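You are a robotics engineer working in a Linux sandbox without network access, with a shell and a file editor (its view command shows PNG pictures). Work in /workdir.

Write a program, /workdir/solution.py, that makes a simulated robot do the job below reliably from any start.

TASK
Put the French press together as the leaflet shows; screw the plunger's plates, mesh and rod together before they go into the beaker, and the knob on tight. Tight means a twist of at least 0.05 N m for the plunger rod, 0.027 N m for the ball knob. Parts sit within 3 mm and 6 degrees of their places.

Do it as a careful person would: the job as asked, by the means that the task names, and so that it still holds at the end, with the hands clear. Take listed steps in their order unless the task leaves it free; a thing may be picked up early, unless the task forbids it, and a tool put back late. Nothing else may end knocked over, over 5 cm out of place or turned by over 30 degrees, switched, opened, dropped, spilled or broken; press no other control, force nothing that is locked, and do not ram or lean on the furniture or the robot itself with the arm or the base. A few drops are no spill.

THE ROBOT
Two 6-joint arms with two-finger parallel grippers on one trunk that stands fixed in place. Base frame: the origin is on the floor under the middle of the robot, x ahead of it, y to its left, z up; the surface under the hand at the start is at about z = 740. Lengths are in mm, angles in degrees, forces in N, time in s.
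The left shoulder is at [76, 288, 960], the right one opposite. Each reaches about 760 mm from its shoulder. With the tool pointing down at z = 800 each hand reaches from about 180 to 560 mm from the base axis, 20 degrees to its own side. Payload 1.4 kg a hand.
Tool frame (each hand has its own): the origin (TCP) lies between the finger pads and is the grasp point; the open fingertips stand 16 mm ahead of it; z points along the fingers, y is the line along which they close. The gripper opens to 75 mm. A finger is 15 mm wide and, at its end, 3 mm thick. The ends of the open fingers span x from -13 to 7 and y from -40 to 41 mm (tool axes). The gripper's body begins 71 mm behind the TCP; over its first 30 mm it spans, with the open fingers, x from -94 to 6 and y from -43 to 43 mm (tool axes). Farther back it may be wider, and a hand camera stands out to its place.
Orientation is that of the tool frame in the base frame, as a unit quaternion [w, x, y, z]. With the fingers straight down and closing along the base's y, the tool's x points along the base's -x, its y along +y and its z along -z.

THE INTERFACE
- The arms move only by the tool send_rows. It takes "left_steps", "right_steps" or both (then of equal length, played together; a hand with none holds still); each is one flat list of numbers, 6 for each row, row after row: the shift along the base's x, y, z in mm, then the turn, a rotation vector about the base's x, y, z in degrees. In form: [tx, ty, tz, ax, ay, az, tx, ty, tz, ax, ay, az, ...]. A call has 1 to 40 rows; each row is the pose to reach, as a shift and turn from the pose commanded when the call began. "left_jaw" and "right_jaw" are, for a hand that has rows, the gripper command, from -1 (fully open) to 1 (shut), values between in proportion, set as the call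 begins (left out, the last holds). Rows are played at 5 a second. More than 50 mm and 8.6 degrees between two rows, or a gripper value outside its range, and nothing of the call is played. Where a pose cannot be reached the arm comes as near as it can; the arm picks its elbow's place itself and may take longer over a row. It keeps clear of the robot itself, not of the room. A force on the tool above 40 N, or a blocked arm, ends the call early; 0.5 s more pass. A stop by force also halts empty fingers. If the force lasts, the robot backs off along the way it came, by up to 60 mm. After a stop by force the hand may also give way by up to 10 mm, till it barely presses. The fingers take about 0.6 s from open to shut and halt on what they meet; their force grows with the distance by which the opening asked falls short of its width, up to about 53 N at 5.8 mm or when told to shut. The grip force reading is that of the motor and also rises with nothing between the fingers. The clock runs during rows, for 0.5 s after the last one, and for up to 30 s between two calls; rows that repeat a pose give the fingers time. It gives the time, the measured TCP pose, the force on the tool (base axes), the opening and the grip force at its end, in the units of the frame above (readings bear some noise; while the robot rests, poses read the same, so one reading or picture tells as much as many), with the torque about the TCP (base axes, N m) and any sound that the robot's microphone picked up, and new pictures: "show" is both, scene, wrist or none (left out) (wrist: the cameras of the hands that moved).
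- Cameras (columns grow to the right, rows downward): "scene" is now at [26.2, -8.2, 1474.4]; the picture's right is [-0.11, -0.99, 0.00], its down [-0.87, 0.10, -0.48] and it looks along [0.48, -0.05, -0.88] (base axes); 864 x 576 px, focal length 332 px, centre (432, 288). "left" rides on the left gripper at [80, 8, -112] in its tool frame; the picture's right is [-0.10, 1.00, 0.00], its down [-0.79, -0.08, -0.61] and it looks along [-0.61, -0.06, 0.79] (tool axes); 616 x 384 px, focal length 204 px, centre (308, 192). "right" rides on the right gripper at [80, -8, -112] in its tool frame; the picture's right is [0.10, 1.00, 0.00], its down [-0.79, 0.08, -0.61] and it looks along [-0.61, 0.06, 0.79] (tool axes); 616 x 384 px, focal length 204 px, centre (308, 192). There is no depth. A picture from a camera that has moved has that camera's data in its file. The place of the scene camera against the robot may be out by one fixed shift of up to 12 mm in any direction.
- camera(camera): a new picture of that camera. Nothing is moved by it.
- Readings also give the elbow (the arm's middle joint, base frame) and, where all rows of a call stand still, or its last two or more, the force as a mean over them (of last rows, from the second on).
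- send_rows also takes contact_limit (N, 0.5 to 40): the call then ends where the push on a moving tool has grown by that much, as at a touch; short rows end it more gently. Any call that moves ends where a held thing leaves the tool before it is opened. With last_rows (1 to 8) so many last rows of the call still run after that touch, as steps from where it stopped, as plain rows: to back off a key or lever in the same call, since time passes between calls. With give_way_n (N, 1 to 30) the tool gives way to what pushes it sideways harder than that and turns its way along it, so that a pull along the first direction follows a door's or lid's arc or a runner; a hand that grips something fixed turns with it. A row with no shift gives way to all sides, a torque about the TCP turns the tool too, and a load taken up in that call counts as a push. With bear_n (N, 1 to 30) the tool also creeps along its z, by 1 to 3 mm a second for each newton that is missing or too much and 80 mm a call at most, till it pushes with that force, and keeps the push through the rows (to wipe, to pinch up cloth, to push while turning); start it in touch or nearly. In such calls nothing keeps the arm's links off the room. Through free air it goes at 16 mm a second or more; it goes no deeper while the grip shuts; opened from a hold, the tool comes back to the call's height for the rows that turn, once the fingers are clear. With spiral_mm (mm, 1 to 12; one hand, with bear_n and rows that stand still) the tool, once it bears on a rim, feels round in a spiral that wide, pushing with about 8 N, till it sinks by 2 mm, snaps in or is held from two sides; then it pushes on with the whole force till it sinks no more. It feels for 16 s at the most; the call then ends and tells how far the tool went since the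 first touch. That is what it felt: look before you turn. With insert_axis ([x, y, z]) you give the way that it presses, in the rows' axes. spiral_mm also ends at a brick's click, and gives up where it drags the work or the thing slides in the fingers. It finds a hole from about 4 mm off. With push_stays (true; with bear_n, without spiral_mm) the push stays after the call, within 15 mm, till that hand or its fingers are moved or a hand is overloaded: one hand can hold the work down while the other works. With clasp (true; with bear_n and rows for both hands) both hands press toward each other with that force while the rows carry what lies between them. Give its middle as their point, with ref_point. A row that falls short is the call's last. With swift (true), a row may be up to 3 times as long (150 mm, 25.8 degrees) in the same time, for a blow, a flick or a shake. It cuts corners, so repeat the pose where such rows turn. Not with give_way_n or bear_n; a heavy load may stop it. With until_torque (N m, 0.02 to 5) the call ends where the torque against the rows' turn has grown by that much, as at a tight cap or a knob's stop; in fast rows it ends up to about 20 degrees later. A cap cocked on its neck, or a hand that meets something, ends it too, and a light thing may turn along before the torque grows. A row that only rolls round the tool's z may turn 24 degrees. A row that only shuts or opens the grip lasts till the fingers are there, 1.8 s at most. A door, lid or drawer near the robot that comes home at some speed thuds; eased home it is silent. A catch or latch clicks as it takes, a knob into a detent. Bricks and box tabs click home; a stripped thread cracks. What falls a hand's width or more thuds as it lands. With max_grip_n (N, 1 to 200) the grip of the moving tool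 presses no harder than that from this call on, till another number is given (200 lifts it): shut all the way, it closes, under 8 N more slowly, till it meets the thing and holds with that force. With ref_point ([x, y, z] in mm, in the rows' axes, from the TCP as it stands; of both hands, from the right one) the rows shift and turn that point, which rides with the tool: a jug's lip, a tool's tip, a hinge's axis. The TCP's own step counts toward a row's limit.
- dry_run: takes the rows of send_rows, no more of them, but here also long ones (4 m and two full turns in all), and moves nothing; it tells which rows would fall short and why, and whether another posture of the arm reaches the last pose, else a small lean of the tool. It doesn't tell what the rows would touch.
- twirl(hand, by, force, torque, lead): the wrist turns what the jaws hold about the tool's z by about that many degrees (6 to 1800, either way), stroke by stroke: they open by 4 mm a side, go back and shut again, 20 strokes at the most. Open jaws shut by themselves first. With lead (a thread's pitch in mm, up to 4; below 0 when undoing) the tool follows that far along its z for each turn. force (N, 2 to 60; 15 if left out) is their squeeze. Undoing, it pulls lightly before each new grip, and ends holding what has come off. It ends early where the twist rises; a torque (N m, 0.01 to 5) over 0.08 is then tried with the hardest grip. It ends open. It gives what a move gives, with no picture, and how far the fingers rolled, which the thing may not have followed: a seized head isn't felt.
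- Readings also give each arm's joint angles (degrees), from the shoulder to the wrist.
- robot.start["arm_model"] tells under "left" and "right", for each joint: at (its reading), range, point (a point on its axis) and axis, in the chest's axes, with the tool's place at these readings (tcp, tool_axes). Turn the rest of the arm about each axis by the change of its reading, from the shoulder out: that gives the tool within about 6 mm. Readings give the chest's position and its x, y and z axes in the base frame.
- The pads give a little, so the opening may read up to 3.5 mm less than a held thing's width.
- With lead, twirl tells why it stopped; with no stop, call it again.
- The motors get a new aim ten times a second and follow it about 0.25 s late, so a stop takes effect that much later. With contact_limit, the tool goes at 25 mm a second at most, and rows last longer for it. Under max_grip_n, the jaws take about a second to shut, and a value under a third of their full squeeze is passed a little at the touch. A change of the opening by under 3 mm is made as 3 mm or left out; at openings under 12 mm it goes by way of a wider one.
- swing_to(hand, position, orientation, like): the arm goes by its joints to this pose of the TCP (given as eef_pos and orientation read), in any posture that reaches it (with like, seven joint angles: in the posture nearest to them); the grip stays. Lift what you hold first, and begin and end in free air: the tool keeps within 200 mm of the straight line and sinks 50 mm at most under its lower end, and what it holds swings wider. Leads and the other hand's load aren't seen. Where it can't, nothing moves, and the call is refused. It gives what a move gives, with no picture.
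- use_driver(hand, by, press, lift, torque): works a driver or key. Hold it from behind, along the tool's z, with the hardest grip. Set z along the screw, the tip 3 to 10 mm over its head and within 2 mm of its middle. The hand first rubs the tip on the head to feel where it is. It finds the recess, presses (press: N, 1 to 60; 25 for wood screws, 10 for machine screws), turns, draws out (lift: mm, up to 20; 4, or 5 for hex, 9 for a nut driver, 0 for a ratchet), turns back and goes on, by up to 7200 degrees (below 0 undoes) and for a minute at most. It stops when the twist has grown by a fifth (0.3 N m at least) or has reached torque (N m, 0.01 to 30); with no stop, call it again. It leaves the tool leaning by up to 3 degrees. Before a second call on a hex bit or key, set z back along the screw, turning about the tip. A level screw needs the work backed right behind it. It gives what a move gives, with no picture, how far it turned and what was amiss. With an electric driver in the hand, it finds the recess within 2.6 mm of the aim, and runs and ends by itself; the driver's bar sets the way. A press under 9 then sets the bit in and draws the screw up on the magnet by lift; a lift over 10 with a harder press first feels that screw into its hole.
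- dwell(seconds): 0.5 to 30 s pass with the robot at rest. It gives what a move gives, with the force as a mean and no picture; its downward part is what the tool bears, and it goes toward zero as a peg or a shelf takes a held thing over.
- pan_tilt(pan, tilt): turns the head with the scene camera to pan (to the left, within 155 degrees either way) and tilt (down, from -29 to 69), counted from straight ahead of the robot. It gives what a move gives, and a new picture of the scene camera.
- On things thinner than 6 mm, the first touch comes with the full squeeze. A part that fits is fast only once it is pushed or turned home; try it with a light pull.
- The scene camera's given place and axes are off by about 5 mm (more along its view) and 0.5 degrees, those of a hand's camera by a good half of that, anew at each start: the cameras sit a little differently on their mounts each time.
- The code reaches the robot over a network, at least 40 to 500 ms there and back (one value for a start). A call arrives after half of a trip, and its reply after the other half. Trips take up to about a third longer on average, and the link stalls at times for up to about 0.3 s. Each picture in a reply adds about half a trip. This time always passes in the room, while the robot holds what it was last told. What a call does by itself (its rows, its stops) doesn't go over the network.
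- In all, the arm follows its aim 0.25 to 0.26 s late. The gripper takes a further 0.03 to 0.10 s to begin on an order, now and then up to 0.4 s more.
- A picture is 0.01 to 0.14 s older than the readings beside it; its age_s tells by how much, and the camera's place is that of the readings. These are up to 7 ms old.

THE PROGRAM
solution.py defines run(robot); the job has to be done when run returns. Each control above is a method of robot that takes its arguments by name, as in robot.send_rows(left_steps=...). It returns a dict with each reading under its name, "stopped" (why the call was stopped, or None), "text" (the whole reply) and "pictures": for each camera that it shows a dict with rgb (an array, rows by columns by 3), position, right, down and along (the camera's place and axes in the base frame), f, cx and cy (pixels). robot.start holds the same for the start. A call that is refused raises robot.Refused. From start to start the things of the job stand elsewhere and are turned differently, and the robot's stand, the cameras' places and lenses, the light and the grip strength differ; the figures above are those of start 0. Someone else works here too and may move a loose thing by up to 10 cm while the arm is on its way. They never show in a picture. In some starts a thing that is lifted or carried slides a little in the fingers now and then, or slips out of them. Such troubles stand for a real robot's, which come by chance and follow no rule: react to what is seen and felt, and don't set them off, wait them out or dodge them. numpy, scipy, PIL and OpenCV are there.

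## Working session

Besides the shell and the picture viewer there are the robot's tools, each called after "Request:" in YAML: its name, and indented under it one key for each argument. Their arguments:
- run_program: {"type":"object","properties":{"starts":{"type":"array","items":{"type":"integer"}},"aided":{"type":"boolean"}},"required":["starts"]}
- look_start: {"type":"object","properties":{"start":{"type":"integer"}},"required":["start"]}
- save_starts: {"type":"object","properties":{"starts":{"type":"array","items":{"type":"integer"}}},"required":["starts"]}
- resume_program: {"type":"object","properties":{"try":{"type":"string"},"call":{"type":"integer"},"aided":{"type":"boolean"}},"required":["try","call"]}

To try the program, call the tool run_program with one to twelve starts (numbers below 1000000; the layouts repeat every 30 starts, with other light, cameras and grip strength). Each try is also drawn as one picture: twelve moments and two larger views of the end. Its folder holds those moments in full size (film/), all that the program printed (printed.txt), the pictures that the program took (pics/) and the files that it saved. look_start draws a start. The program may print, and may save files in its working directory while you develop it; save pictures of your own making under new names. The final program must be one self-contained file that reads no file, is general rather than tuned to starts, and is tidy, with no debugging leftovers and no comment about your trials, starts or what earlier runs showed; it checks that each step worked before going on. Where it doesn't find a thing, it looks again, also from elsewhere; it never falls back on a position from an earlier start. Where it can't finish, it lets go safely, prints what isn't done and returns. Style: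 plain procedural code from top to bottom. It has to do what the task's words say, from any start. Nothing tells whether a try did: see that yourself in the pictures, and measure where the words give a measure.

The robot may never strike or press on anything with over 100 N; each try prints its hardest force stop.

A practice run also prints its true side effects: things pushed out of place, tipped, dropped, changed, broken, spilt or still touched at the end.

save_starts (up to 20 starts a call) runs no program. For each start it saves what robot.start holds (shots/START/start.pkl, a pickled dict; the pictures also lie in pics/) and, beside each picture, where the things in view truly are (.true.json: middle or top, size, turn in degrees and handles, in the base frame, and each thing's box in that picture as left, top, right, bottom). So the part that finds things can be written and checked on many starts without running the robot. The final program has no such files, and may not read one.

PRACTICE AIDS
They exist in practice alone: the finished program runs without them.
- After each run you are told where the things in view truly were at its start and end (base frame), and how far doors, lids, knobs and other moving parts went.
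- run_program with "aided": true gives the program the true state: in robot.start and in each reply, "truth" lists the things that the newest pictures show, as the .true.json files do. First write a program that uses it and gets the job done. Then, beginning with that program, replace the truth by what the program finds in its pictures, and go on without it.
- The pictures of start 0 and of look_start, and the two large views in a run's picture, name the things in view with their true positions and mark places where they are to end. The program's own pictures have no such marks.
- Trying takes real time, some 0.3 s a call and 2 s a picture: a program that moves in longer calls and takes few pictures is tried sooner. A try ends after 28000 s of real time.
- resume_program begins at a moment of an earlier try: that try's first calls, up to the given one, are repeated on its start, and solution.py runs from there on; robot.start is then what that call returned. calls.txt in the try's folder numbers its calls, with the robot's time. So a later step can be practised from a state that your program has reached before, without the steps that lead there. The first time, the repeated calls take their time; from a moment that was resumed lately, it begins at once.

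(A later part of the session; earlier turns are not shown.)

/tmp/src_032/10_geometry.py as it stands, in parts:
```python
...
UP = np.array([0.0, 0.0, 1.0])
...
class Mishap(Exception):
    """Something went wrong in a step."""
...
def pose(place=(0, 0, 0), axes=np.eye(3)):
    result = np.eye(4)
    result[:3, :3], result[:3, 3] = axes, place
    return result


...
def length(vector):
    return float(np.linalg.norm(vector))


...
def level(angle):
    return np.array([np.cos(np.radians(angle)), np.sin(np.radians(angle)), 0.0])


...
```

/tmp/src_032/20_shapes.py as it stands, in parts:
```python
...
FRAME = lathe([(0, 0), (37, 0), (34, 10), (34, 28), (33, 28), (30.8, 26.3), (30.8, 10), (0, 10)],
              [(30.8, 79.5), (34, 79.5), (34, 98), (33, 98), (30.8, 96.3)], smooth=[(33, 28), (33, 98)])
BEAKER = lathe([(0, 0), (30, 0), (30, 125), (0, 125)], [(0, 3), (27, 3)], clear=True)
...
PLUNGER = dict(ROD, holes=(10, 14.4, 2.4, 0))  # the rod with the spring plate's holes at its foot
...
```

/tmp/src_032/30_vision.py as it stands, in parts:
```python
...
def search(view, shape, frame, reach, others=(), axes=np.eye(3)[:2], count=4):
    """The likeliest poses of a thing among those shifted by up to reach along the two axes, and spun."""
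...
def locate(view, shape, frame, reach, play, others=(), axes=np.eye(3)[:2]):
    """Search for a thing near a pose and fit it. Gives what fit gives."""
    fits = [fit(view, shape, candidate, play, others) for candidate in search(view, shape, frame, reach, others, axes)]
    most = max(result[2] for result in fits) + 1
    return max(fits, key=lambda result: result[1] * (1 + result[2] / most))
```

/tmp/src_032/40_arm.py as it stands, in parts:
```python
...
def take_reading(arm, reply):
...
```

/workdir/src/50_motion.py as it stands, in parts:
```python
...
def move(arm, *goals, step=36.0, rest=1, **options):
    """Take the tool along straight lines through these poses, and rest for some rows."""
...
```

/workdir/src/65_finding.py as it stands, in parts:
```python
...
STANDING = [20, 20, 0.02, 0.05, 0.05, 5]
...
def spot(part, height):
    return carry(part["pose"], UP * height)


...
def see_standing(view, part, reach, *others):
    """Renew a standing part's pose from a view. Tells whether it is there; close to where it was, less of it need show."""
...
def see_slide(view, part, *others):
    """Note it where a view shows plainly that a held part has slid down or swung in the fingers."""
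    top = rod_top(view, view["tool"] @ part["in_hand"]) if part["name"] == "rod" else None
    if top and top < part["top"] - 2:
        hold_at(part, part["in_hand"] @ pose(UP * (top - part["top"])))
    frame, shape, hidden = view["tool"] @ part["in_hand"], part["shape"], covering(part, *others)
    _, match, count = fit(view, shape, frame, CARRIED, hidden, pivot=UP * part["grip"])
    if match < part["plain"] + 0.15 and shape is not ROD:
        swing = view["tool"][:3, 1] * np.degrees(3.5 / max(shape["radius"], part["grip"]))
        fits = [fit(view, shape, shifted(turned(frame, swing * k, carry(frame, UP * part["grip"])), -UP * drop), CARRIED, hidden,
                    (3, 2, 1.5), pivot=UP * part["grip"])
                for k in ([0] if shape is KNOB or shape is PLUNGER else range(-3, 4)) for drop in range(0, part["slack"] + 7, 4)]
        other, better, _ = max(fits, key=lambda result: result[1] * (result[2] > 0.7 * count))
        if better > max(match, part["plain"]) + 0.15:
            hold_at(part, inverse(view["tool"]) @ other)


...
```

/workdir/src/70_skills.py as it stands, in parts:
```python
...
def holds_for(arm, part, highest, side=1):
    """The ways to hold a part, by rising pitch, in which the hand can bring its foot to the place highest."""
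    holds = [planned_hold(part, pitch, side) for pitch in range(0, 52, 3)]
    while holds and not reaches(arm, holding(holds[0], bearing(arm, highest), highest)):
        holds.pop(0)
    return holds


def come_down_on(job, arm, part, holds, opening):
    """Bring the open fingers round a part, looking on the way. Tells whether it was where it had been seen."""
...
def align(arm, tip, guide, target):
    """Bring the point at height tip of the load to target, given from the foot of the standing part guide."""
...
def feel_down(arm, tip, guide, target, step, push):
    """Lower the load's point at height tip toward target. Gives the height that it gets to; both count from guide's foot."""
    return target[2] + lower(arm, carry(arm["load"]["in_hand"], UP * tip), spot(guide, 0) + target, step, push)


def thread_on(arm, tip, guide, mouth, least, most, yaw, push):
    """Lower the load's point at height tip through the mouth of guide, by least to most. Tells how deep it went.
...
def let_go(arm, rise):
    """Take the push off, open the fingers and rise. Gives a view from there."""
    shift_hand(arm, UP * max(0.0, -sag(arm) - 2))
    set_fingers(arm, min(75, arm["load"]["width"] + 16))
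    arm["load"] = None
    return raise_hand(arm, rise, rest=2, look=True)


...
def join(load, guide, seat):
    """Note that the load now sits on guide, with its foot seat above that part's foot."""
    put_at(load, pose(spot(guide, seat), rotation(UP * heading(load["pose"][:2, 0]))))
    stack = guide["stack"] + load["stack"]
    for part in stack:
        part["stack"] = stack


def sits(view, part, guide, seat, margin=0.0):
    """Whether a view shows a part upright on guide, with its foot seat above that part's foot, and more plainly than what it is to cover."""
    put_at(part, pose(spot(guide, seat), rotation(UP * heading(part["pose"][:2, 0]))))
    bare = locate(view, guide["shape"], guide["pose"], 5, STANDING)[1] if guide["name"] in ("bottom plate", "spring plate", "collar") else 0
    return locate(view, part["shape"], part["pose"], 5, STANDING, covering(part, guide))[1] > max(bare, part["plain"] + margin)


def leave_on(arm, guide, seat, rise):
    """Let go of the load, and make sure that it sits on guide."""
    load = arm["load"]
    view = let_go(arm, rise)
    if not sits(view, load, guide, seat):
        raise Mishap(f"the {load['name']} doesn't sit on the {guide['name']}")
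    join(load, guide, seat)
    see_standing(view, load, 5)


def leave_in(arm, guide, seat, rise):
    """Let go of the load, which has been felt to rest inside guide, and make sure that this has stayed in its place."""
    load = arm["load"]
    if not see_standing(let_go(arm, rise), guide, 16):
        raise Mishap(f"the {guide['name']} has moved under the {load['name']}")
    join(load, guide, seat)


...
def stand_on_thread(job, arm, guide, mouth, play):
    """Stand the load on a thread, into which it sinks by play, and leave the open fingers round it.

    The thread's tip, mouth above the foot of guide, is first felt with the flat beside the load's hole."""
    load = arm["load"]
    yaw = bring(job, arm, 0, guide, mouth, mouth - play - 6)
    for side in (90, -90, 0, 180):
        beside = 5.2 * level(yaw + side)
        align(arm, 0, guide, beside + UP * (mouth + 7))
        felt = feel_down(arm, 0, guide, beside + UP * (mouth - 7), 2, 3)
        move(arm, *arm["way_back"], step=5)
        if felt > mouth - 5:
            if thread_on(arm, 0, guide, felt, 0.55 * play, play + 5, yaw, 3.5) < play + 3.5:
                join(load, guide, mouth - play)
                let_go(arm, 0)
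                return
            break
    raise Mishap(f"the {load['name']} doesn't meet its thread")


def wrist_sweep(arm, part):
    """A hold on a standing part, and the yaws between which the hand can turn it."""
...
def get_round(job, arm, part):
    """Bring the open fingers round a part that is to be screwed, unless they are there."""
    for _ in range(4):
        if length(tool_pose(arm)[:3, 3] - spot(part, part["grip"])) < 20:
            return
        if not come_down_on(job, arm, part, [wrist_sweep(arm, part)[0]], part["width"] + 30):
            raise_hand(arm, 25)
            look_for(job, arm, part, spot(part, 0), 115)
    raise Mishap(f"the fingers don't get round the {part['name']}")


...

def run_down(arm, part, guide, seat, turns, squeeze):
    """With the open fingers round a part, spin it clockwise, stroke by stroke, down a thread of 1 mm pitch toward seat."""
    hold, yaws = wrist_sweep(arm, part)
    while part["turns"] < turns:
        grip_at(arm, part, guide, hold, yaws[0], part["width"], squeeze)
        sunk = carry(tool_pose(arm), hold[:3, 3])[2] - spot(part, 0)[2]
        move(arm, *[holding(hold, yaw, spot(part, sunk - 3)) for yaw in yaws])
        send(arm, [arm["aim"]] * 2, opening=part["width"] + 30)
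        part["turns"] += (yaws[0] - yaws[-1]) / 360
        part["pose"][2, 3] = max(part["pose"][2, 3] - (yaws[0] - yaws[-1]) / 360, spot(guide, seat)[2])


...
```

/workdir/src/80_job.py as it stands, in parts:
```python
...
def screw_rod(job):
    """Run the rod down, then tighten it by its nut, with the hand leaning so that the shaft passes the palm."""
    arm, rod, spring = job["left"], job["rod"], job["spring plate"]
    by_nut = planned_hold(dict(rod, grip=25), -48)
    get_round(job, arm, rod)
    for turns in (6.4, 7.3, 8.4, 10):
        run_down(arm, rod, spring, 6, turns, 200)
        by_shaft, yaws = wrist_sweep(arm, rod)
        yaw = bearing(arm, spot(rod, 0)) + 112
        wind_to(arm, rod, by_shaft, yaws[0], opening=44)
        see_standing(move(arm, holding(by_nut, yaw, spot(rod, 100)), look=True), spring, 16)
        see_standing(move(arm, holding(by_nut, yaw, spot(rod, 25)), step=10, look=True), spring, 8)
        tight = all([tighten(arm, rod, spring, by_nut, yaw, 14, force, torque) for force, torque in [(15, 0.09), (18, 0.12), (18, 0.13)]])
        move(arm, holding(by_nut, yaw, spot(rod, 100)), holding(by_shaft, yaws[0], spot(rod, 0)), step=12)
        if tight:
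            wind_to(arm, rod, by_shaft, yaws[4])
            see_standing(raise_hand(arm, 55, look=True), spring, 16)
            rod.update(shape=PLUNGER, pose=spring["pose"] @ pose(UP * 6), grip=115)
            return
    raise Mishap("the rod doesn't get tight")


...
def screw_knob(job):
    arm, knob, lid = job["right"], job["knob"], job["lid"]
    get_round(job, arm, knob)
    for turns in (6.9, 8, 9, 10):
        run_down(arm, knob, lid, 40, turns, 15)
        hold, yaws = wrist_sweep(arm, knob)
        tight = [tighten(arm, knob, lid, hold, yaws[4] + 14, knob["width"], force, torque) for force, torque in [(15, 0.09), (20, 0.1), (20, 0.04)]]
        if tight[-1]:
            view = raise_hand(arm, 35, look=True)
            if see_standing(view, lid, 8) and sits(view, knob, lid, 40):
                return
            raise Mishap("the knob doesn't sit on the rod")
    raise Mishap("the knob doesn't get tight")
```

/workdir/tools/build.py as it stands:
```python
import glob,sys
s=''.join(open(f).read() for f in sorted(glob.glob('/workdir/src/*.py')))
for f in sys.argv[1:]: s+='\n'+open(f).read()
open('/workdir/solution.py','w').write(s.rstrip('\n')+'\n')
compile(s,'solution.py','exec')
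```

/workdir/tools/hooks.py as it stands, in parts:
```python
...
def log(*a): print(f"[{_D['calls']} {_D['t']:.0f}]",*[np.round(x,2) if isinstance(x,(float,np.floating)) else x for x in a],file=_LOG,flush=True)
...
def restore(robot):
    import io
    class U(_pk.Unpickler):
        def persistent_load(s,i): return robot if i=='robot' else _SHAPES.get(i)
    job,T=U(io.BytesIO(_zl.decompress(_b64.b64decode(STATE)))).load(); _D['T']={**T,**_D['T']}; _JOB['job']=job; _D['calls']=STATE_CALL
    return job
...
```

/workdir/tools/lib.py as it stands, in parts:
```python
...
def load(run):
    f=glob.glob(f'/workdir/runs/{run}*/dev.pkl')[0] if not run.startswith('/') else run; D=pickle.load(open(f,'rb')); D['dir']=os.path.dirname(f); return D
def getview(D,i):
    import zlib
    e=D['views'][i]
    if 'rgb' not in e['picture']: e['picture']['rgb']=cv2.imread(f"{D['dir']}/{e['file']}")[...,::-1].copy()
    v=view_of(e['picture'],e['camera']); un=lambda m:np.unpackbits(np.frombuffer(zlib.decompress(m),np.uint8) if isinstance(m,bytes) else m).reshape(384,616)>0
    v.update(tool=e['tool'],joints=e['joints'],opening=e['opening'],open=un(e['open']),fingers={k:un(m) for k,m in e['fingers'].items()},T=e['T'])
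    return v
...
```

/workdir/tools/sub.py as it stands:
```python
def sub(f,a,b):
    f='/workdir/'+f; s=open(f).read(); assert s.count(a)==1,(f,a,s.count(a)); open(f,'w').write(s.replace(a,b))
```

View /workdir/view/a.png

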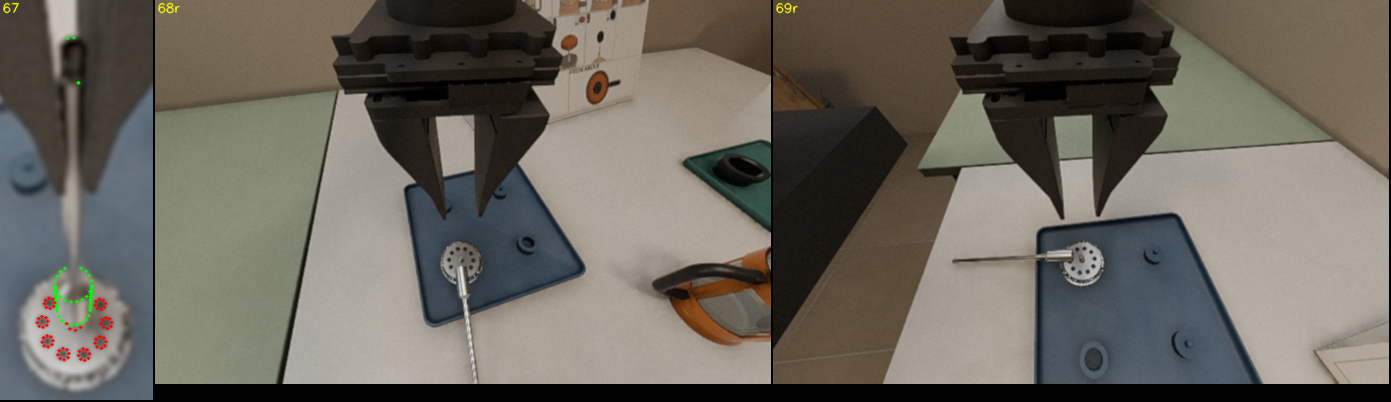

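```bash
cd /workdir && python3 - <<'EOF'
exec(open('/workdir/tools/lib.py').read())
D=load('034_start111')
for i in range(62,71):
    v=D['views'][i]; t=v['T']['plunger rod']; print(i,v['call'],np.round(v['tool'][:3,3],1),v['opening'],t['centre'],t['foot_top_z'],t.get('tilt'), v['T']['bottom plate']['centre'])
EOF
grep -h "feel_down spring plate\|thread_on spring" runs/034_*/log.txt runs/032_*/log.txt | awk '{printf "%s %s; ", substr($3,1,1),$6} /thread_on/{print ""}'
```

```text
62 182 [445.8 232.5 945.6] 4.6 [448.0, 230.0, 899.0] [821.0, 977.0] 3 [416.0, 237.0, 759.0]
63 184 [417.1 237.4 911.4] 4.6 [417.0, 235.0, 865.0] [788.0, 943.0] 0 [416.0, 237.0, 759.0]
64 189 [416.7 244.1 905.3] 4.6 [417.0, 241.0, 859.0] [781.0, 936.0] 0 [416.0, 237.0, 759.0]
65 192 [416.6 245.  905.4] 4.6 [417.0, 242.0, 859.0] [781.0, 936.0] 0 [416.0, 237.0, 759.0]
66 197 [416.5 239.8 907.2] 4.6 [417.0, 238.0, 860.0] [783.0, 938.0] 0 [416.0, 237.0, 759.0]
67 202 [415.8 238.6 906.5] 4.6 [416.0, 237.0, 860.0] [782.0, 937.0] 0 [416.0, 237.0, 759.0]
68 212 [414.5 238.3 896.7] 21.6 [331.0, 249.0, 757.0] [733.0, 780.0] 101 [416.0, 236.0, 759.0]
69 213 [419.  235.8 890.7] 21.6 [331.0, 249.0, 757.0] [733.0, 780.0] 101 [416.0, 236.0, 759.0]
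70 221 [418.7 241.6 953.1] 36.1 [331.0, 249.0, 757.0] [733.0, 780.0] 101 [416.0, 236.0, 759.0]
f 16.18; f 10.56; t 5.62; 
f 17.66; f 12.37; t 5.28; 
f 17.78; f 17.68; f 11.83; t 5.95; 
f 17.57; f 11.68; t 5.89; 
f 21.69; f 16.81; t 4.88; 
f 17.53; f 11.37; t 6.15; 
f 17.04; f 11.16; t 5.88; 
f 18.09; f 12.05; t 6.04; 
f 18.7; f 12.67; t 6.03; 
f 17.59; f 11.79; t 5.8; 
f 17.67; f 11.74; t 5.93; 
f 17.9; f 11.84; t 6.06; 
f 18.18; f 12.23; t 5.95; 
f 16.08; f 9.85; t 6.23; 
f 17.13; f 10.79; t 6.34; 
f 17.01; f 11.01; t 6.0; 
f 18.38; f 12.27; t 6.11; 
f 16.81; f 10.9; t 5.91; 
f 17.13; f 11.2; t 5.93; 
f 18.09; f 12.53; t 5.56; 
f 17.22; f 11.17; t 6.05; 
f 17.9; f 11.77; t 6.12; 
f 17.34; f 11.72; t 5.62; 
```

```bash
cd /workdir && cat tools/lib.py | head -60; cat > /tmp/insits.py <<'EOF'
exec(open('/workdir/tools/lib.py').read())
import glob,re
for r in sorted(glob.glob('/workdir/runs/03[24]_*')):
    name=r.split('/')[-1]; D=load(name); L=open(r+'/log.txt').read().split('\n'); out=[]
    for k,l in enumerate(L):
        for step,shape,seat in (('SEAT_BEAKER',BEAKER,10),('SINK_PLUNGER',PLUNGER,31)):
            if step in l and 'stand frame' in L[k-1]:
                i=int(re.search(r' v(\d+) ',L[k-1])[1]); v=getview(D,i); fr=[f[1] for f in D['views'][i]['fits'] if f[0]=='copper frame'][-1]
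                cov=[(FRAME,fr)]
                f,m,n=locate(v,shape,fr@pose(UP*seat),5,STANDING,cov)
                out.append('%s m %.2f n %d off %.1f'%(step[5:9],m,n,length((f-fr)[:2,3])))
    print(name,out)
EOF
python3 /tmp/insits.py; grep -h "feel_down lid\|thread_on lid" runs/034_*/log.txt runs/032_*/log.txt | awk '{printf "%s %s; ", substr($3,1,1),$5} /thread_on/{print ""}'
```

```text
import glob,pickle,sys,os
for _f in sorted(glob.glob('/workdir/src/*.py')): exec(compile(open(_f).read(),_f,'exec'))
np.set_printoptions(precision=2,suppress=True,linewidth=200)
SH={'copper frame':FRAME,'glass beaker':BEAKER,'bottom plate':PLATE,'mesh disc':MESH,'spring plate':SPRING,'plunger rod':ROD,'strainer collar':COLLAR,'copper lid':LID,'ball knob':KNOB,'blue tray':TRAY,'teal tray':TRAY}
def tpose(t):
    c=np.array([*t['centre'][:2],t['foot_top_z'][0]],float)
    if t['name']=='copper frame': c-=21*level(t['yaw'])
    return pose(c,rotation(UP*t['yaw']))
def overlay(view,items,k=5,pad=10,size=None):
    "items: (shape,frame,others)"
    P=[]
    for it in items:
        pts,d=edges_of(it[0],it[1],view,it[2] if len(it)>2 else ())
        pl,px,n,seen=edge_lines(view,it[1],pts,d); P.append(px[seen])
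    A=np.vstack(P)
    if len(A)==0: return np.zeros((20,20,3),np.uint8)
    lo=np.floor(A.min(0)-pad); hi=A.max(0)+pad
    if size: k=size/max(hi-lo)
    M=np.array([[1/k,0,lo[0]],[0,1/k,lo[1]]])
    im=cv2.warpAffine(view['image'],M,tuple(((hi-lo)*k).astype(int)),flags=cv2.INTER_CUBIC|cv2.WARP_INVERSE_MAP)
    im=np.ascontiguousarray((255*(np.clip(im,0,255)/255)**.7).astype(np.uint8)[...,::-1])
    for px,c in zip(P,[(0,255,0),(0,0,255),(255,0,255),(0,255,255)]*3):
        for p in (px-lo)*k: cv2.circle(im,(int(p[0]*4),int(p[1]*4)),4,c,-1,cv2.LINE_AA,2)
    return np.ascontiguousarray(im[::-1,::-1])
def sheet(ims,W=1800):
    rows=[[]];w=0
    for i in ims:
        if w+i.shape[1]>W and rows[-1]: rows.append([]);w=0
        rows[-1].append(i);w+=i.shape[1]+2
    R=[np.hstack([cv2.copyMakeBorder(i,0,max(j.shape[0] for j in r)-i.shape[0]+2,0,2,0) for i in r]) for r in rows]
    return np.vstack([cv2.copyMakeBorder(r,0,0,0,max(j.shape[1] for j in R)-r.shape[1],0) for r in R])
def label(im,t): cv2.putText(im,t,(2,12),0,.42,(0,255,255),1,cv2.LINE_AA); return im
def load(run):
    f=glob.glob(f'/workdir/runs/{run}*/dev.pkl')[0] if not run.startswith('/') else run; D=pickle.load(open(f,'rb')); D['dir']=os.path.dirname(f); return D
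def getview(D,i):
    import zlib
    e=D['views'][i]
    if 'rgb' not in e['picture']: e['picture']['rgb']=cv2.imread(f"{D['dir']}/{e['file']}")[...,::-1].copy()
    v=view_of(e['picture'],e['camera']); un=lambda m:np.unpackbits(np.frombuffer(zlib.decompress(m),np.uint8) if isinstance(m,bytes) else m).reshape(384,616)>0
    v.update(tool=e['tool'],joints=e['joints'],opening=e['opening'],open=un(e['open']),fingers={k:un(m) for k,m in e['fingers'].items()},T=e['T'])
    return v
_C={}
def refviews(tag,side=None):
    for (s,i),(t,sd,tool,cam) in pickle.load(open('/workdir/tools/ref010.pkl','rb')).items():
        if t==tag and side in(None,sd):
            if s not in _C: _C[s]=load(f'010_start{s}')
            v=getview(_C[s],i); v['tool']=tool; v['camera']=cam; v['T']=_C[s]['T']; v['s']=s; v['i']=i
            yield v
def crop(view,shape,frame,size=290,pad=8):
    pts,d=edges_of(shape,frame,view); A=project(view,carry(frame,pts)); lo=np.floor(A.min(0)-pad); hi=A.max(0)+pad; k=size/max(hi-lo)
    im=cv2.warpAffine(view['image'],np.array([[1/k,0,lo[0]],[0,1/k,lo[1]]]),tuple(((hi-lo)*k).astype(int)),flags=cv2.INTER_CUBIC|cv2.WARP_INVERSE_MAP)
    return np.ascontiguousarray((255*(np.clip(im,0,255)/255)**.7).astype(np.uint8)[::-1,::-1,::-1])
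032_start102 ['BEAK m 0.63 n 200 off 1.4', 'PLUN m 0.52 n 108 off 2.5']
032_start103 ['BEAK m 0.54 n 221 off 0.3', 'PLUN m 0.43 n 112 off 1.3']
032_start104 ['BEAK m 0.58 n 209 off 0.9', 'PLUN m 0.52 n 111 off 0.6']
032_start105 ['BEAK m 0.68 n 202 off 1.3', 'PLUN m 0.50 n 109 off 3.4']
032_start106 ['BEAK m 0.48 n 194 off 2.9', 'PLUN m 0.57 n 106 off 1.2']
032_start107 ['BEAK m 0.62 n 203 off 1.4', 'PLUN m 0.41 n 108 off 3.5']
032_start108 ['BEAK m 0.60 n 214 off 0.6', 'PLUN m 0.27 n 113 off 2.6']
032_start109 ['BEAK m 0.51 n 197 off 1.2', 'PLUN m 0.54 n 109 off 5.2']
032_start48 ['BEAK m 0.53 n 216 off 0.2', 'PLUN m 0.56 n 110 off 4.3']
032_start81 []
032_start95 ['BEAK m 0.56 n 201 off 1.4', 'PLUN m 0.53 n 101 off 3.6']
032_start97 ['BEAK m 0.51 n 199 off 1.3', 'PLUN m 0.51 n 116 off 2.4']
034_start103 ['BEAK m 0.54 n 229 off 0.6', 'PLUN m 0.45 n 109 off 1.1']
034_start106 ['BEAK m 0.54 n 228 off 0.2', 'PLUN m 0.44 n 110 off 0.7']
034_start109 ['BEAK m 0.30 n 215 off 2.1']
034_start110 ['BEAK m 0.69 n 211 off 1.2', 'PLUN m 0.38 n 109 off 6.0']
034_start111 ['BEAK m 0.57 n 211 off 0.8']
034_start112 ['BEAK m 0.68 n 217 off 0.8', 'PLUN m 0.51 n 122 off 3.0']
034_start113 ['BEAK m 0.55 n 216 off 1.0', 'PLUN m 0.70 n 106 off 2.8']
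034_start114 ['BEAK m 0.56 n 213 off 1.1', 'PLUN m 0.48 n 106 off 2.6']
034_start115 ['BEAK m 0.55 n 213 off 1.5', 'PLUN m 0.61 n 108 off 1.7']
034_start116 ['BEAK m 0.56 n 198 off 1.6', 'PLUN m 0.43 n 113 off 2.8']
034_start118 ['BEAK m 0.46 n 201 off 0.8', 'PLUN m 0.54 n 80 off 2.2']
034_start95 ['BEAK m 0.63 n 201 off 1.4', 'PLUN m 0.50 n 102 off 2.9']
f 50.95; f 46.98; t 3.97; 
f 50.76; f 46.29; t 4.46; 
f 51.65; f 47.99; t 3.65; 
f 52.08; f 48.12; t 3.96; 
f 50.61; f 50.31; f 46.81; t 3.8; 
f 51.21; f 47.23; t 3.98; 
f 50.06; f 46.31; t 3.75; 
f 52.07; f 48.33; t 3.75; 
f 49.49; f 45.26; t 4.23; 
f 51.68; f 51.94; f 47.76; t 3.92; 
f 50.75; f 46.83; t 3.92; 
f 51.12; f 47.01; t 4.11; 
f 51.15; f 47.45; t 3.7; 
f 53.58; f 49.58; t 4.0; 
f 51.2; f 46.88; t 4.32; 
f 50.81; f 47.21; t 3.6; 
f 50.39; f 46.81; t 3.58; 
f 52.01; f 47.91; t 4.1; 
f 50.66; f 46.44; t 4.22; 
f 51.62; f 47.55; t 4.07; 
f 51.04; f 47.63; t 3.41; 
```

```bash
cd /workdir && for p in frame beaker mesh spring rod collar lid knob; do echo -n "$p: "; cat runs/03[124]_*/log.txt | grep -c " held $p"; grep -c " held $p.*NO!" runs/03[124]_*/log.txt | grep -v ":0" | sed 's/runs.//; s/.log.txt//' | tr '\n' ' '; echo; done; grep -h SLIDE -A1 runs/03[124]_*/log.txt | grep -v '^--' | cut -c1-190
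```

```text
frame: 108
031_start101:3 032_start104:3 032_start105:2 032_start106:3 032_start107:1 032_start108:3 032_start48:3 032_start95:1 034_start106:3 034_start118:3 034_start95:3 
beaker: 258
034_start109:3 
mesh: 215
031_start100:1 031_start97:6 031_start98:3 032_start103:3 032_start108:5 034_start103:1 034_start110:1 034_start116:2 
spring: 377
031_start91:1 031_start93:1 031_start94:2 031_start97:11 032_start104:1 032_start108:1 032_start97:3 034_start110:1 034_start111:6 
rod: 706
031_start97:1 031_start98:7 032_start108:3 034_start103:1 034_start109:10 
collar: 213

lid: 196

knob: 299
034_start118:1 
[71 193]   v27 SLIDE frame [13.5 33.6 91.4] [19.  32.2 95.2] [-15.4  -0.1]
[71 193]   v27 held frame [298.7 -33.6 757.2] m 0.6 458  in [19.1 32.1 95.1] [-15.5  -0.1] lean 4.6 op 4.0 | 302 -33 755 t3 y178
[330 778]   v95 SLIDE rod [ 20.9  -0.6 110. ] [ 21.4  -0.6 112.5] [-11.8   0.1]
[330 778]   v95 held rod [313.1 -42.8 902.6] m 0.72 124  in [ 20.4  -0.8 112.2] [-11.3   0.2] lean 0.6 op 4.7 | 313 -36 905 t0 y-73
[86 206]   v34 SLIDE beaker [ 32.5  -1.8 109.6] [ 36.9  -0.8 111.2] [-19.2  -0.4]
[86 206]   v34 held beaker [402.5  -3.7 858. ] m 0.44 344  in [ 37.1  -0.6 110.9] [-19.3  -0.5] lean 2.7 op 59.4 | 404 -9 855 t1 y-49
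[459 846]   v116 SLIDE collar [ 3.9  0.5 29.9] [ 7.   0.4 33.6] [-21.1  -0.1]
[459 846]   v116 held collar [409.   -3.8 942.1] m 0.56 260  in [ 6.7  0.4 34. ] [-20.1  -0.2] lean 4.7 op 57.0 | 413 -9 934 t3 y-64
[68 185]   v26 SLIDE frame [24.4 32.3 89.2] [26.9 34.4 89. ] [-19.5  -1.4]
[68 185]   v26 held frame [519.  -60.  761.3] m 0.7 504  in [26.8 34.5 89.1] [-19.4  -1.5] lean 3.9 op 4.3 | 522 -61 758 t3 y60
[70 190]   v27 SLIDE frame [13.  34.6 92.5] [  6.1  35.6 107. ] [-6.4 -1.3]
[70 190]   v27 held frame [305.9 -22.4 748.3] m 0.5 464  in [  6.2  35.6 107. ] [-6.4 -1.3] lean 4.8 op 2.9 | 301 -35 749 t2 y126
[365 800]   v100 SLIDE rod [ 36.6  -1.1 107.6] [ 45.5  -1.3 130.9] [-20.4   0.4]
[365 800]   v100 held rod [330.  -64.7 887.1] m 0.73 116  in [ 44.5  -1.1 130.4] [-20.1   0.3] lean 6.5 op 4.6 | 324 -63 887 t6 y-32
[356 814]   v99 SLIDE rod [ 25.7   0.1 109.4] [ 26.4   0.1 111.8] [-14.9  -0.1]
[356 814]   v99 held rod [302.1 -24.5 892.6] m 0.86 123  in [ 25.4   0.1 110.9] [-14.6  -0.1] lean 2.0 op 4.8 | 304 -22 893 t2 y-16
[372 744]   v102 SLIDE rod [ 23.6   0.3 109.6] [ 29.1   0.3 131.9] [-13.6   0.1]
[372 744]   v102 held rod [403.6 207.5 769.7] m 0.76 120  in [ 26.8   0.4 131.1] [-12.6   0. ] lean 0.2 op 4.8 | 411 210 763 t2 y19
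[385 762]   v103 SLIDE rod [ 26.8   0.4 131.1] [ 27.5   0.4 134. ] [-12.6   0. ]
[385 762]   v103 held rod [309.5 283.7 776.2] m 0.33 118 NO! in [ 27.5   0.4 134. ] [-12.6   0. ] lean 2.2 op 4.8 | 323 286 773 t10 y27
[66 171]   v27 SLIDE frame [ -1.6 -33.3  94.1] [  0.7 -35.3  93.5] [-4.9  2.4]
[66 171]   v27 held frame [300.6 -36.3 762.2] m 0.65 483  in [  0.2 -35.8  93.7] [-4.6  2.8] lean 2.3 op 4.7 | 297 -36 760 t2 y-29
[65 166]   v26 SLIDE frame [  7.2 -32.7  94.8] [ 10.5 -33.6  95.4] [-11.    0.8]
[65 166]   v26 held frame [480.9  59.6 764. ] m 0.52 443  in [ 10.4 -33.7  95.6] [-10.9   0.8] lean 3.1 op 4.4 | 485 64 764 t2 y-98
[67 176]   v26 SLIDE frame [ 12.1 -32.6  92.9] [ 14.2 -34.9  92.3] [-13.5   1.8]
[67 176]   v26 held frame [496.4 -69.4 762.4] m 0.55 464  in [ 14.  -35.2  92.5] [-13.3   2. ] lean 3.4 op 4.7 | 496 -67 761 t3 y-79
[683 1057]   v178 SLIDE collar [ 2.3  0.  29.1] [ 3.3 -0.  31.9] [-15.8   0. ]
[683 1057]   v178 held collar [334.6 -32.7 882.9] m 0.59 237  in [ 3.3 -0.1 31.9] [-15.9   0.1] lean 0.5 op 57.3 | 335 -33 882 t0 y-61
[67 169]   v26 SLIDE frame [ 2.5 32.5 93.2] [ 5.6 34.5 93.2] [-8.1 -1.2]
[67 169]   v26 held frame [436.3 -46.6 760.8] m 0.65 459  in [ 5.6 34.6 93.3] [-8.1 -1.2] lean 3.9 op 4.6 | 440 -47 757 t3 y46
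[69 191]   v26 SLIDE frame [12.5 32.3 95.5] [15.9 32.3 96.1] [-13.8   0.1]
[69 191]   v26 held frame [496.3 -38.  765.7] m 0.53 442  in [15.8 32.3 96.3] [-13.8   0.1] lean 3.0 op 3.8 | 497 -39 766 t1 y107
[66 176]   v26 SLIDE frame [ 12.3 -32.1  93. ] [ 14.2 -34.4  92.8] [-13.1   1.6]
[66 176]   v26 held frame [497.9 -67.2 763.6] m 0.57 471  in [ 14.  -34.7  93.1] [-12.9   1.8] lean 2.7 op 4.7 | 498 -65 763 t2 y-80
[101 233]   v39 SLIDE beaker [ 30.1   0.  102.4] [ 26.1  -1.2 127.9] [-11.8   0.6]
[101 233]   v39 held beaker [356.5 -19.3 819.9] m 0.49 245  in [ 26.1  -1.4 127.8] [-11.8   0.7] lean 5.3 op 59.3 | 347 -26 840 t1 y-50
[208 403]   v68 SLIDE rod [ -2.1   0.4 125.7] [ -2.    0.4 132.2] [-0.1  0. ]
[208 403]   v68 held rod [411.1 199.2 784.7] m 0.58 53  in [ -2.6   0.7 132.7] [ 0.1 -0.1] lean 0.3 op 4.8 | 411 201 785 t0 y-95
[69 188]   v26 SLIDE frame [ 1.7 32.9 92.8] [ 5.2 34.4 92.3] [-8.1 -0.9]
[69 188]   v26 held frame [439.6 -45.2 765.1] m 0.65 444  in [ 5.1 34.4 92.2] [-8.1 -1. ] lean 3.5 op 4.8 | 441 -46 762 t3 y46
[66 166]   v26 SLIDE frame [ 10.7 -33.3  90.2] [ 14.  -34.7  89.4] [-13.7   1. ]
[66 166]   v26 held frame [485.5  41.9 767.5] m 0.62 464  in [ 14.  -34.8  89.4] [-13.7   1.1] lean 3.2 op 4.9 | 488 42 766 t2 y-154
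[123 322]   v42 SLIDE mesh [-4.4 -0.2  5.1] [-4.1 -0.2  7.9] [-5.8  0.5]
[123 322]   v42 held mesh [561.2 287.3 781.4] m 0.8 85  in [-4.1 -0.2  7.9] [-5.6  0.6] lean 0.8 op 50.6 | 558 290 783 t1 y-90
```

```bash
cd /workdir && cat > /tmp/edit3.py <<'EOF'
exec(open('tools/sub.py').read())
sub('src/65_finding.py',"""    \"\"\"Note it where a view shows plainly that a held part has slid down or swung in the fingers.\"\"\"""",
"""    \"\"\"Note it where a view shows plainly that a held part has slid down or swung in the fingers. Others, close below, stop it soon.\"\"\"""")
sub('src/65_finding.py',"""for drop in range(0, part["slack"] + 7, 4)]""","""for drop in range(0, 9 if others else part["slack"] + 7, 4)]""")
sub('src/70_skills.py',"""    for side in (90, -90, 0, 180):
        beside = 5.2 * level(yaw + side)
        align(arm, 0, guide, beside + UP * (mouth + 7))
        felt = feel_down(arm, 0, guide, beside + UP * (mouth - 7), 2, 3)
        move(arm, *arm["way_back"], step=5)
        if felt > mouth - 5:
            if thread_on(arm, 0, guide, felt, 0.55 * play, play + 5, yaw, 3.5) < play + 3.5:
                join(load, guide, mouth - play)
                let_go(arm, 0)
                return
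            break
    raise Mishap(f"the {load['name']} doesn't meet its thread")
""","""    felt = []
    for side in (90, -90, 0, 180):
        if len(felt) < 2:
            beside = 5.2 * level(yaw + side)
            align(arm, 0, guide, beside + UP * (mouth + 7))
            height = feel_down(arm, 0, guide, beside + UP * (mouth - 7), 2, 3)
            felt += [height] * int(height > mouth - 4)
            move(arm, *arm["way_back"], step=5)
    if not felt or thread_on(arm, 0, guide, min(np.mean(felt), min(felt) + 0.7), 0.55 * play, play + 5, yaw, 3.5) > play + 3.5:
        raise Mishap(f"the {load['name']} doesn't meet its thread")
    join(load, guide, mouth - play)
    let_go(arm, 0)
""")
sub('src/70_skills.py',"is first felt with the flat beside the load's hole.","is first felt twice with the flat beside the load's hole.")
sub('src/70_skills.py',"come_down_on(job, arm, part, [wrist_sweep(arm, part)[0]], part[\"width\"] + 30)","come_down_on(job, arm, part, holds_for(arm, part, spot(part, 60)), part[\"width\"] + 30)")
sub('src/70_skills.py',"""def run_down(arm, part, guide, seat, turns, squeeze):
    \"\"\"With the open fingers round a part, spin it clockwise, stroke by stroke, down a thread of 1 mm pitch toward seat.\"\"\"""",
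"""def run_down(arm, part, guide, seat, turns, squeeze, push):
    \"\"\"With the open fingers round a part, spin it clockwise, stroke by stroke, down a thread of 1 mm pitch toward seat.

    The hand aims push mm too low, so that friction keeps the other half of the thread from turning along.\"\"\"""")
sub('src/70_skills.py',"spot(part, sunk - 3)","spot(part, sunk - push)")
sub('src/80_job.py',"run_down(arm, rod, spring, 6, turns, 200)","run_down(arm, rod, spring, 6, turns, 200, 3)")
sub('src/80_job.py',"run_down(arm, knob, lid, 40, turns, 15)","run_down(arm, knob, lid, 40, turns, 15, 8)")
sub('src/70_skills.py',"""    if not see_standing(let_go(arm, rise), guide, 16):
        raise Mishap(f"the {guide['name']} has moved under the {load['name']}")
""","""    view = let_go(arm, rise)
    if not see_standing(view, guide, 16) or load["shape"] is BEAKER and not sits(view, load, guide, seat, 0.1):
        raise Mishap(f"the {load['name']} doesn't stand in the {guide['name']}")
""")
EOF
python3 /tmp/edit3.py; cat tools/state.py; cat exp/e11.py | head -40; sed -n 510,522p runs/034_start112/calls.txt
```

```text
import pickle,glob,sys,base64
D=pickle.load(open(glob.glob(f'/workdir/runs/{sys.argv[1]}*/dev.pkl')[0],'rb'))
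open('/workdir/exp/state.py','w').write('STATE=%r\nSTATE_CALL=%s\n'%(base64.b64encode(D['snap'][int(sys.argv[2])]),sys.argv[-1]))
SOFTNESS=np.array([.72,.72,.72,1.43,5.7,5.7])+SAG
def rel():
    T=_D['T']; return f"rel {wrapped(T['plunger rod']['yaw']-T['spring plate']['yaw']+26):.0f} rod {truth('rod')} spring {truth('spring plate')}"
def pressing(arm, joints, force):
    tool, points, axes = true_chain(arm, joints)
    return joints + SOFTNESS * np.sum(np.cross(tool[:3, 3] - points, -0.001 * force * UP) * axes, 1)
def kp(arm):
    tool,points,axes=chain(arm,arm['joints']); L=_D['last']; F=np.array(L.get('left_mean force',arm['force'])); M=np.array(L['left_moment'])
    tau=np.sum((np.cross(tool[:3,3]-points,F/1000)+M)*axes,1)
    log('     dq',arm['aim']-arm['joints'],'tau',np.array2string(tau,precision=2),'F',F,'M',L['left_moment'],'tcp',tool_pose(arm)[:3,3],'lean',lean(-tool_pose(arm)[:3,2]))
def run(robot):
    job=restore(robot); arm,rod,spring=job['left'],job['rod'],job['spring plate']
    take_reading(arm,robot.start)
    rod['pose'][2,3]=spring['pose'][2,3]+6
    top,yaws=wrist_sweep(arm,rod)
    hold=planned_hold(dict(rod,grip=25),-48); yaw=yaws[4]+110
    see_standing(move(arm,*[holding(top,y,spot(rod,0)) for y in yaws[::-1]],look=True,opening=44),spring,8)
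    see_standing(move(arm,holding(hold,yaw,spot(rod,100)),look=True),spring,8); log(rel())
    see_standing(move(arm,holding(hold,yaw,spot(rod,25)),step=10,look=True),spring,8); log(rel())
    for force,tq in ((6,0.03),(10,0.05),(14,0.07),(14,0.09),(18,0.09),(18,0.12)):
        see_standing(move(arm,holding(hold,yaw,spot(rod,0)),step=8,look=True),spring,8)
        steer(arm,hold[:3,3],spot(rod,0),0.8); kp(arm)
        set_fingers(arm,0,max_grip_n=200,look=True); log('op',arm['opening'],rel()); kp(arm)
        start=aim_pose(arm); path=[arm['aim']]; h0=heading(tool_pose(arm)[:2,1])
        for a in range(2,37,2): path.append(solve(arm,turned(start,-UP*a,tool_pose(arm)[:3,3]),path[-1])[0])
        send(arm,[pressing(arm,path[0],f) for f in [*np.linspace(0,force,8)[1:],force,force]],look=True); kp(arm); log(rel())
        st=False
        try:
            send(arm,[pressing(arm,q,force) for q in path],until_torque=tq); kp(arm)
            send(arm,[pressing(arm,path[-1],f) for f in np.linspace(force,0,6)[1:]])
        except Mishap: st=True
        kp(arm); turn=wrapped(heading(tool_pose(arm)[:2,1])-h0)
        set_fingers(arm,44,look=True); log('==',force,tq,st,turn,rel())
510 1094.0 s send_rows
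511 1095.3 s send_rows
512 1096.5 s send_rows
513 1098.3 s send_rows
514 1099.7 s send_rows
515 1104.3 s send_rows
516 1106.3 s send_rows
517 1107.7 s send_rows
518 1109.0 s send_rows
519 1110.3 s send_rows
520 1112.8 s send_rows
521 1120.5 s send_rows
522 1122.1 s send_rows
```

```bash
cd /workdir && cat > exp/e12.py <<'EOF'
def run(robot):
    job=restore(robot); arm,knob,lid=job['right'],job['knob'],job['lid']
    take_reading(arm,robot.start); _D['verbose']=True
    for push in (3,6,8,11):
        log('=== push',push)
        run_down(arm,knob,lid,40,knob['turns']+1.5,15,push)
EOF
python3 tools/state.py 034_start112 514 && python3 tools/build.py exp/e12.py exp/state.py tools/hooks.py
```

```text
(no output)
```

Request:
resume_program:
  try: "034_start112"
  call: 514
  aided: true

```text
start 112: the program ran to its end; ended at 1396 s after 80 calls; force stops 0; side effects: none; picture: runs/035_start112/film.png
truly, at the start (base frame, mm): copper frame middle [384.0, -141.0, 789.0], turned 159.0 degrees; glass beaker middle [426.0, -401.0, 806.0], turned -83.0 degrees; bottom plate middle [355.0, 190.0, 759.0], turned -90.0 degrees; mesh disc middle [445.0, 190.0, 757.0], turned -90.0 degrees; spring plate middle [445.0, 100.0, 759.0], turned -90.0 degrees; strainer collar middle [414.0, -305.0, 756.0], turned -83.0 degrees; copper lid middle [330.0, -412.0, 757.0], turned -83.0 degrees; plunger rod middle [355.0, 100.0, 821.0], turned -90.0 degrees; ball knob middle [319.0, -317.0, 757.0], turned -83.0 degrees; teal tray middle [372.0, -359.0, 747.0], turned -83.0 degrees; blue tray middle [400.0, 145.0, 752.0], turned -90.0 degrees
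truly, at the end (base frame, mm): copper frame middle [284.0, -22.0, 789.0], turned -176.0 degrees; glass beaker middle [304.0, -20.0, 812.0], turned -22.0 degrees; bottom plate middle [303.0, -20.0, 769.0], turned -59.0 degrees; mesh disc middle [303.0, -20.0, 765.0], turned 13.0 degrees; spring plate middle [303.0, -20.0, 769.0], turned -22.0 degrees; strainer collar middle [303.0, -20.0, 871.0], turned -31.0 degrees; copper lid middle [303.0, -20.0, 890.0], turned -13.0 degrees; plunger rod middle [303.0, -20.0, 849.0], turned -67.0 degrees; ball knob middle [303.0, -20.0, 930.0], turned 102.0 degrees; blue tray middle [400.0, 145.0, 752.0], turned -90.0 degrees; teal tray middle [372.0, -359.0, 747.0], turned -83.0 degrees
```

```bash
cd /workdir && grep -B1 -A2 "grip_at\|===" runs/035_start112/log.txt | grep -v '^--' | cut -c1-150
```

```text
[514 1100] === push 3
[515 1104]       mv [305.8 -23.7 944.6] lag [-0.5 -1.6 -3.8] F [0.2 1.8 1.1] op 42.9 0.1
[515 1104]   v0 stand lid [304.4 -21.8 876.5] m 0.81 105  y 72 dz 1.8 | 305 -20 877 t0 y-12
[519 1111]       mv [304.3 -22.9 941.2] lag [ 1.7 -0.4 -4.5] F [-0.3 -0.9  1.1] op 27.1 12.6
[519 1111] grip_at knob lid  r-b -9 k-r -24 | 305 -20 772 t0 y-2 | 305 -20 923 t0 y-26
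[520 1119]       mv [301.8 -18.6 941.6] lag [ 1.3 -1.6 -3.4] F [1.3 1.6 0.7] op 27.1 12.4
[521 1120]       mv [301.9 -18.7 941.9] lag [ 1.2 -1.5 -3.7] F [1.  1.6 0. ] op 57.0 0.1
[525 1135]       mv [304.7 -23.9 942.7] lag [ 2.  -0.9 -5.6] F [-0.6 -0.9  0.6] op 26.6 14.0
[525 1135] grip_at knob lid  r-b -9 k-r -100 | 304 -21 772 t0 y-125 | 305 -21 923 t0 y135
[526 1143]       mv [300.7 -20.8 942.8] lag [ 1.5 -1.7 -3.2] F [1.8 1.4 0.6] op 26.6 14.3
[527 1145]       mv [300.4 -21.4 942.4] lag [ 1.9 -1.1 -2.7] F [ 1.3  1.4 -0.7] op 57.6 0.0
[533 1162]       mv [304.3 -22.  941.9] lag [ 1.4 -0.8 -5.9] F [ 0.3 -1.3 -0.1] op 27.1 12.8
[533 1162] grip_at knob lid  r-b -9 k-r -142 | 303 -20 772 t1 y78 | 304 -19 923 t1 y-64
[534 1170]       mv [300.8 -19.1 942.1] lag [ 0.8 -1.4 -3.2] F [1.3 1.2 0.4] op 27.1 13.0
[535 1171]       mv [300.2 -19.3 942.5] lag [ 1.4 -1.2 -3.6] F [1.3 1.9 1. ] op 57.0 0.1
[535 1171] === push 6
[536 1180]       mv [304.7 -22.  943.6] lag [-0.2 -1.1 -4.5] F [-0.1 -0.4 -0.6] op 57.0 0.0
[536 1180]   v3 stand lid [303.5 -23.3 876.5] m 0.77 116  y 72 dz 1.6 | 304 -21 877 t0 y-12
[540 1188]       mv [305.4 -23.5 939.2] lag [ 0.6 -1.7 -4. ] F [-0.8 -0.6  0.4] op 26.8 13.6
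[540 1188] grip_at knob lid  r-b -8 k-r 120 | 304 -20 772 t0 y-24 | 305 -20 922 t1 y96
[541 1196]       mv [301.3 -20.1 938.8] lag [ 0.9 -1.7 -5.7] F [2.6 2.1 1.4] op 26.8 13.1
[542 1198]       mv [301.2 -19.9 938.9] lag [ 1.  -1.9 -5.8] F [2.5 2.  0.8] op 57.0 0.1
[546 1212]       mv [304.7 -22.5 940.1] lag [ 1.5 -1.1 -5.1] F [ 0.1 -0.1 -0.7] op 26.4 13.2
[546 1212] grip_at knob lid  r-b -8 k-r -69 | 305 -20 772 t0 y-34 | 305 -20 922 t0 y-103
[547 1220]       mv [300.5 -19.6 939.9] lag [ 1.6 -0.8 -5.8] F [-0.9 -0.9  0.5] op 26.4 12.9
[548 1222]       mv [300.7 -19.6 939.6] lag [ 1.4 -0.8 -5.4] F [2.  1.5 0.7] op 57.4 0.0
[553 1238]       mv [306.3 -24.5 939. ] lag [ 2.6 -1.7 -4.9] F [-0.4  1.  -0.7] op 27.3 13.9
[553 1238] grip_at knob lid  r-b -9 k-r 102 | 304 -21 772 t1 y-45 | 305 -20 921 t1 y57
[554 1245]       mv [300.2 -21.1 938.4] lag [ 2.4 -1.1 -5.3] F [1.1 1.4 2.4] op 27.3 13.9
[555 1247]       mv [300.3 -21.2 938.3] lag [ 2.3 -1.  -5.2] F [0.6 0.7 0.5] op 57.2 0.0
[555 1247] === push 8
[556 1255]       mv [304.7 -24.2 941.4] lag [ 0.8 -0.6 -3.9] F [1.4 1.9 0.8] op 57.2 0.0
[556 1255]   v6 stand lid [303.4 -22.7 876.5] m 0.81 112  y 72 dz 1.7 | 304 -21 877 t0 y-12
[559 1262]       mv [304.6 -23.3 938.4] lag [ 1.6 -0.9 -4.5] F [0.3 0.6 0.3] op 26.4 12.7
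[559 1262] grip_at knob lid  r-b -8 k-r -84 | 304 -21 772 t1 y-58 | 304 -20 921 t1 y-142
[560 1270]       mv [301.1 -20.4 937.9] lag [ 1.1 -0.7 -7.5] F [0.4 1.6 1.8] op 26.4 12.6
[561 1271]       mv [300.8 -20.5 936.5] lag [ 1.4 -0.7 -6.1] F [0.6 1.1 0.4] op 57.4 0.1
[566 1287]       mv [305.3 -23.1 937.3] lag [ 1.1 -1.1 -3.9] F [ 0.2 -0.1 -0.9] op 27.1 13.1
[566 1287] grip_at knob lid  r-b -9 k-r 80 | 304 -20 772 t1 y-61 | 304 -19 920 t1 y19
[567 1295]       mv [300.2 -20.1 936.5] lag [ 1.4 -0.4 -7.3] F [0.9 1.2 2.2] op 27.1 12.4
[568 1296]       mv [299.1 -21.  934.7] lag [ 2.5  0.5 -5.4] F [0.7 0.8 0.7] op 57.0 0.0
[573 1312]       mv [304.2 -23.6 936.2] lag [ 1.7 -0.9 -4.1] F [1.5 2.1 0.5] op 26.8 13.2
[573 1312] grip_at knob lid  r-b -8 k-r -117 | 304 -20 772 t0 y-63 | 304 -20 920 t0 y180
[574 1320]       mv [300.5 -19.4 935.7] lag [ 1.1 -0.8 -7.5] F [2.1 2.7 2.2] op 26.8 13.9
[575 1322]       mv [300.4 -19.1 935.7] lag [ 1.2 -1.1 -7.5] F [1.5 1.7 1.1] op 56.8 0.1
[575 1322] === push 11
[576 1330]       mv [303.9 -22.1 939. ] lag [ 0.6 -0.7 -3.2] F [0.8 2.4 0.3] op 56.8 0.2
[576 1330]   v9 stand lid [303.2 -22.2 876.5] m 0.78 116  y 72 dz 1.7 | 303 -20 877 t0 y-13
[580 1338]       mv [304.6 -22.5 936.3] lag [ 1.7 -1.4 -4.9] F [ 0.8 -0.3 -0.1] op 26.6 13.9
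[580 1338] grip_at knob lid  r-b -9 k-r 46 | 304 -20 772 t1 y-65 | 304 -19 919 t1 y-19
[581 1346]       mv [300.5 -21.  935.6] lag [  1.4   0.3 -10.3] F [-2.1 -2.7  2.2] op 26.6 14.1
[582 1348]       mv [300.8 -19.6 935.5] lag [  1.1  -1.1 -10.1] F [1.  0.3 2.5] op 57.6 0.1
[585 1361]       mv [303.4 -22.3 937.6] lag [ 1.4 -0.9 -4.8] F [0.3 0.  0.4] op 27.1 13.6
[585 1361] grip_at knob lid  r-b -8 k-r -154 | 304 -20 772 t0 y-65 | 304 -19 919 t0 y141
[586 1369]       mv [298.5 -18.5 936.8] lag [  2.7  -1.3 -10.1] F [1.1 0.1 3.1] op 27.1 13.6
[587 1370]       mv [299.1 -18.1 935.6] lag [ 2.1 -1.7 -8.9] F [-0.1  0.6  1.7] op 57.0 0.0
[592 1387]       mv [304.1 -22.5 935.4] lag [ 1.8 -1.7 -5.3] F [-0.1  0.1 -0.3] op 26.6 16.0
[592 1387] grip_at knob lid  r-b -8 k-r 8 | 304 -20 772 t0 y-66 | 304 -19 918 t0 y-58
[593 1395]       mv [299.9 -20.2 934.9] lag [  1.6  -0.  -10.4] F [0.6 0.  3.8] op 26.6 15.5
[594 1396]       mv [300.2 -19.4 931.6] lag [ 1.2 -0.8 -7.2] F [-0.3  1.2  0.3] op 57.6 0.2
```

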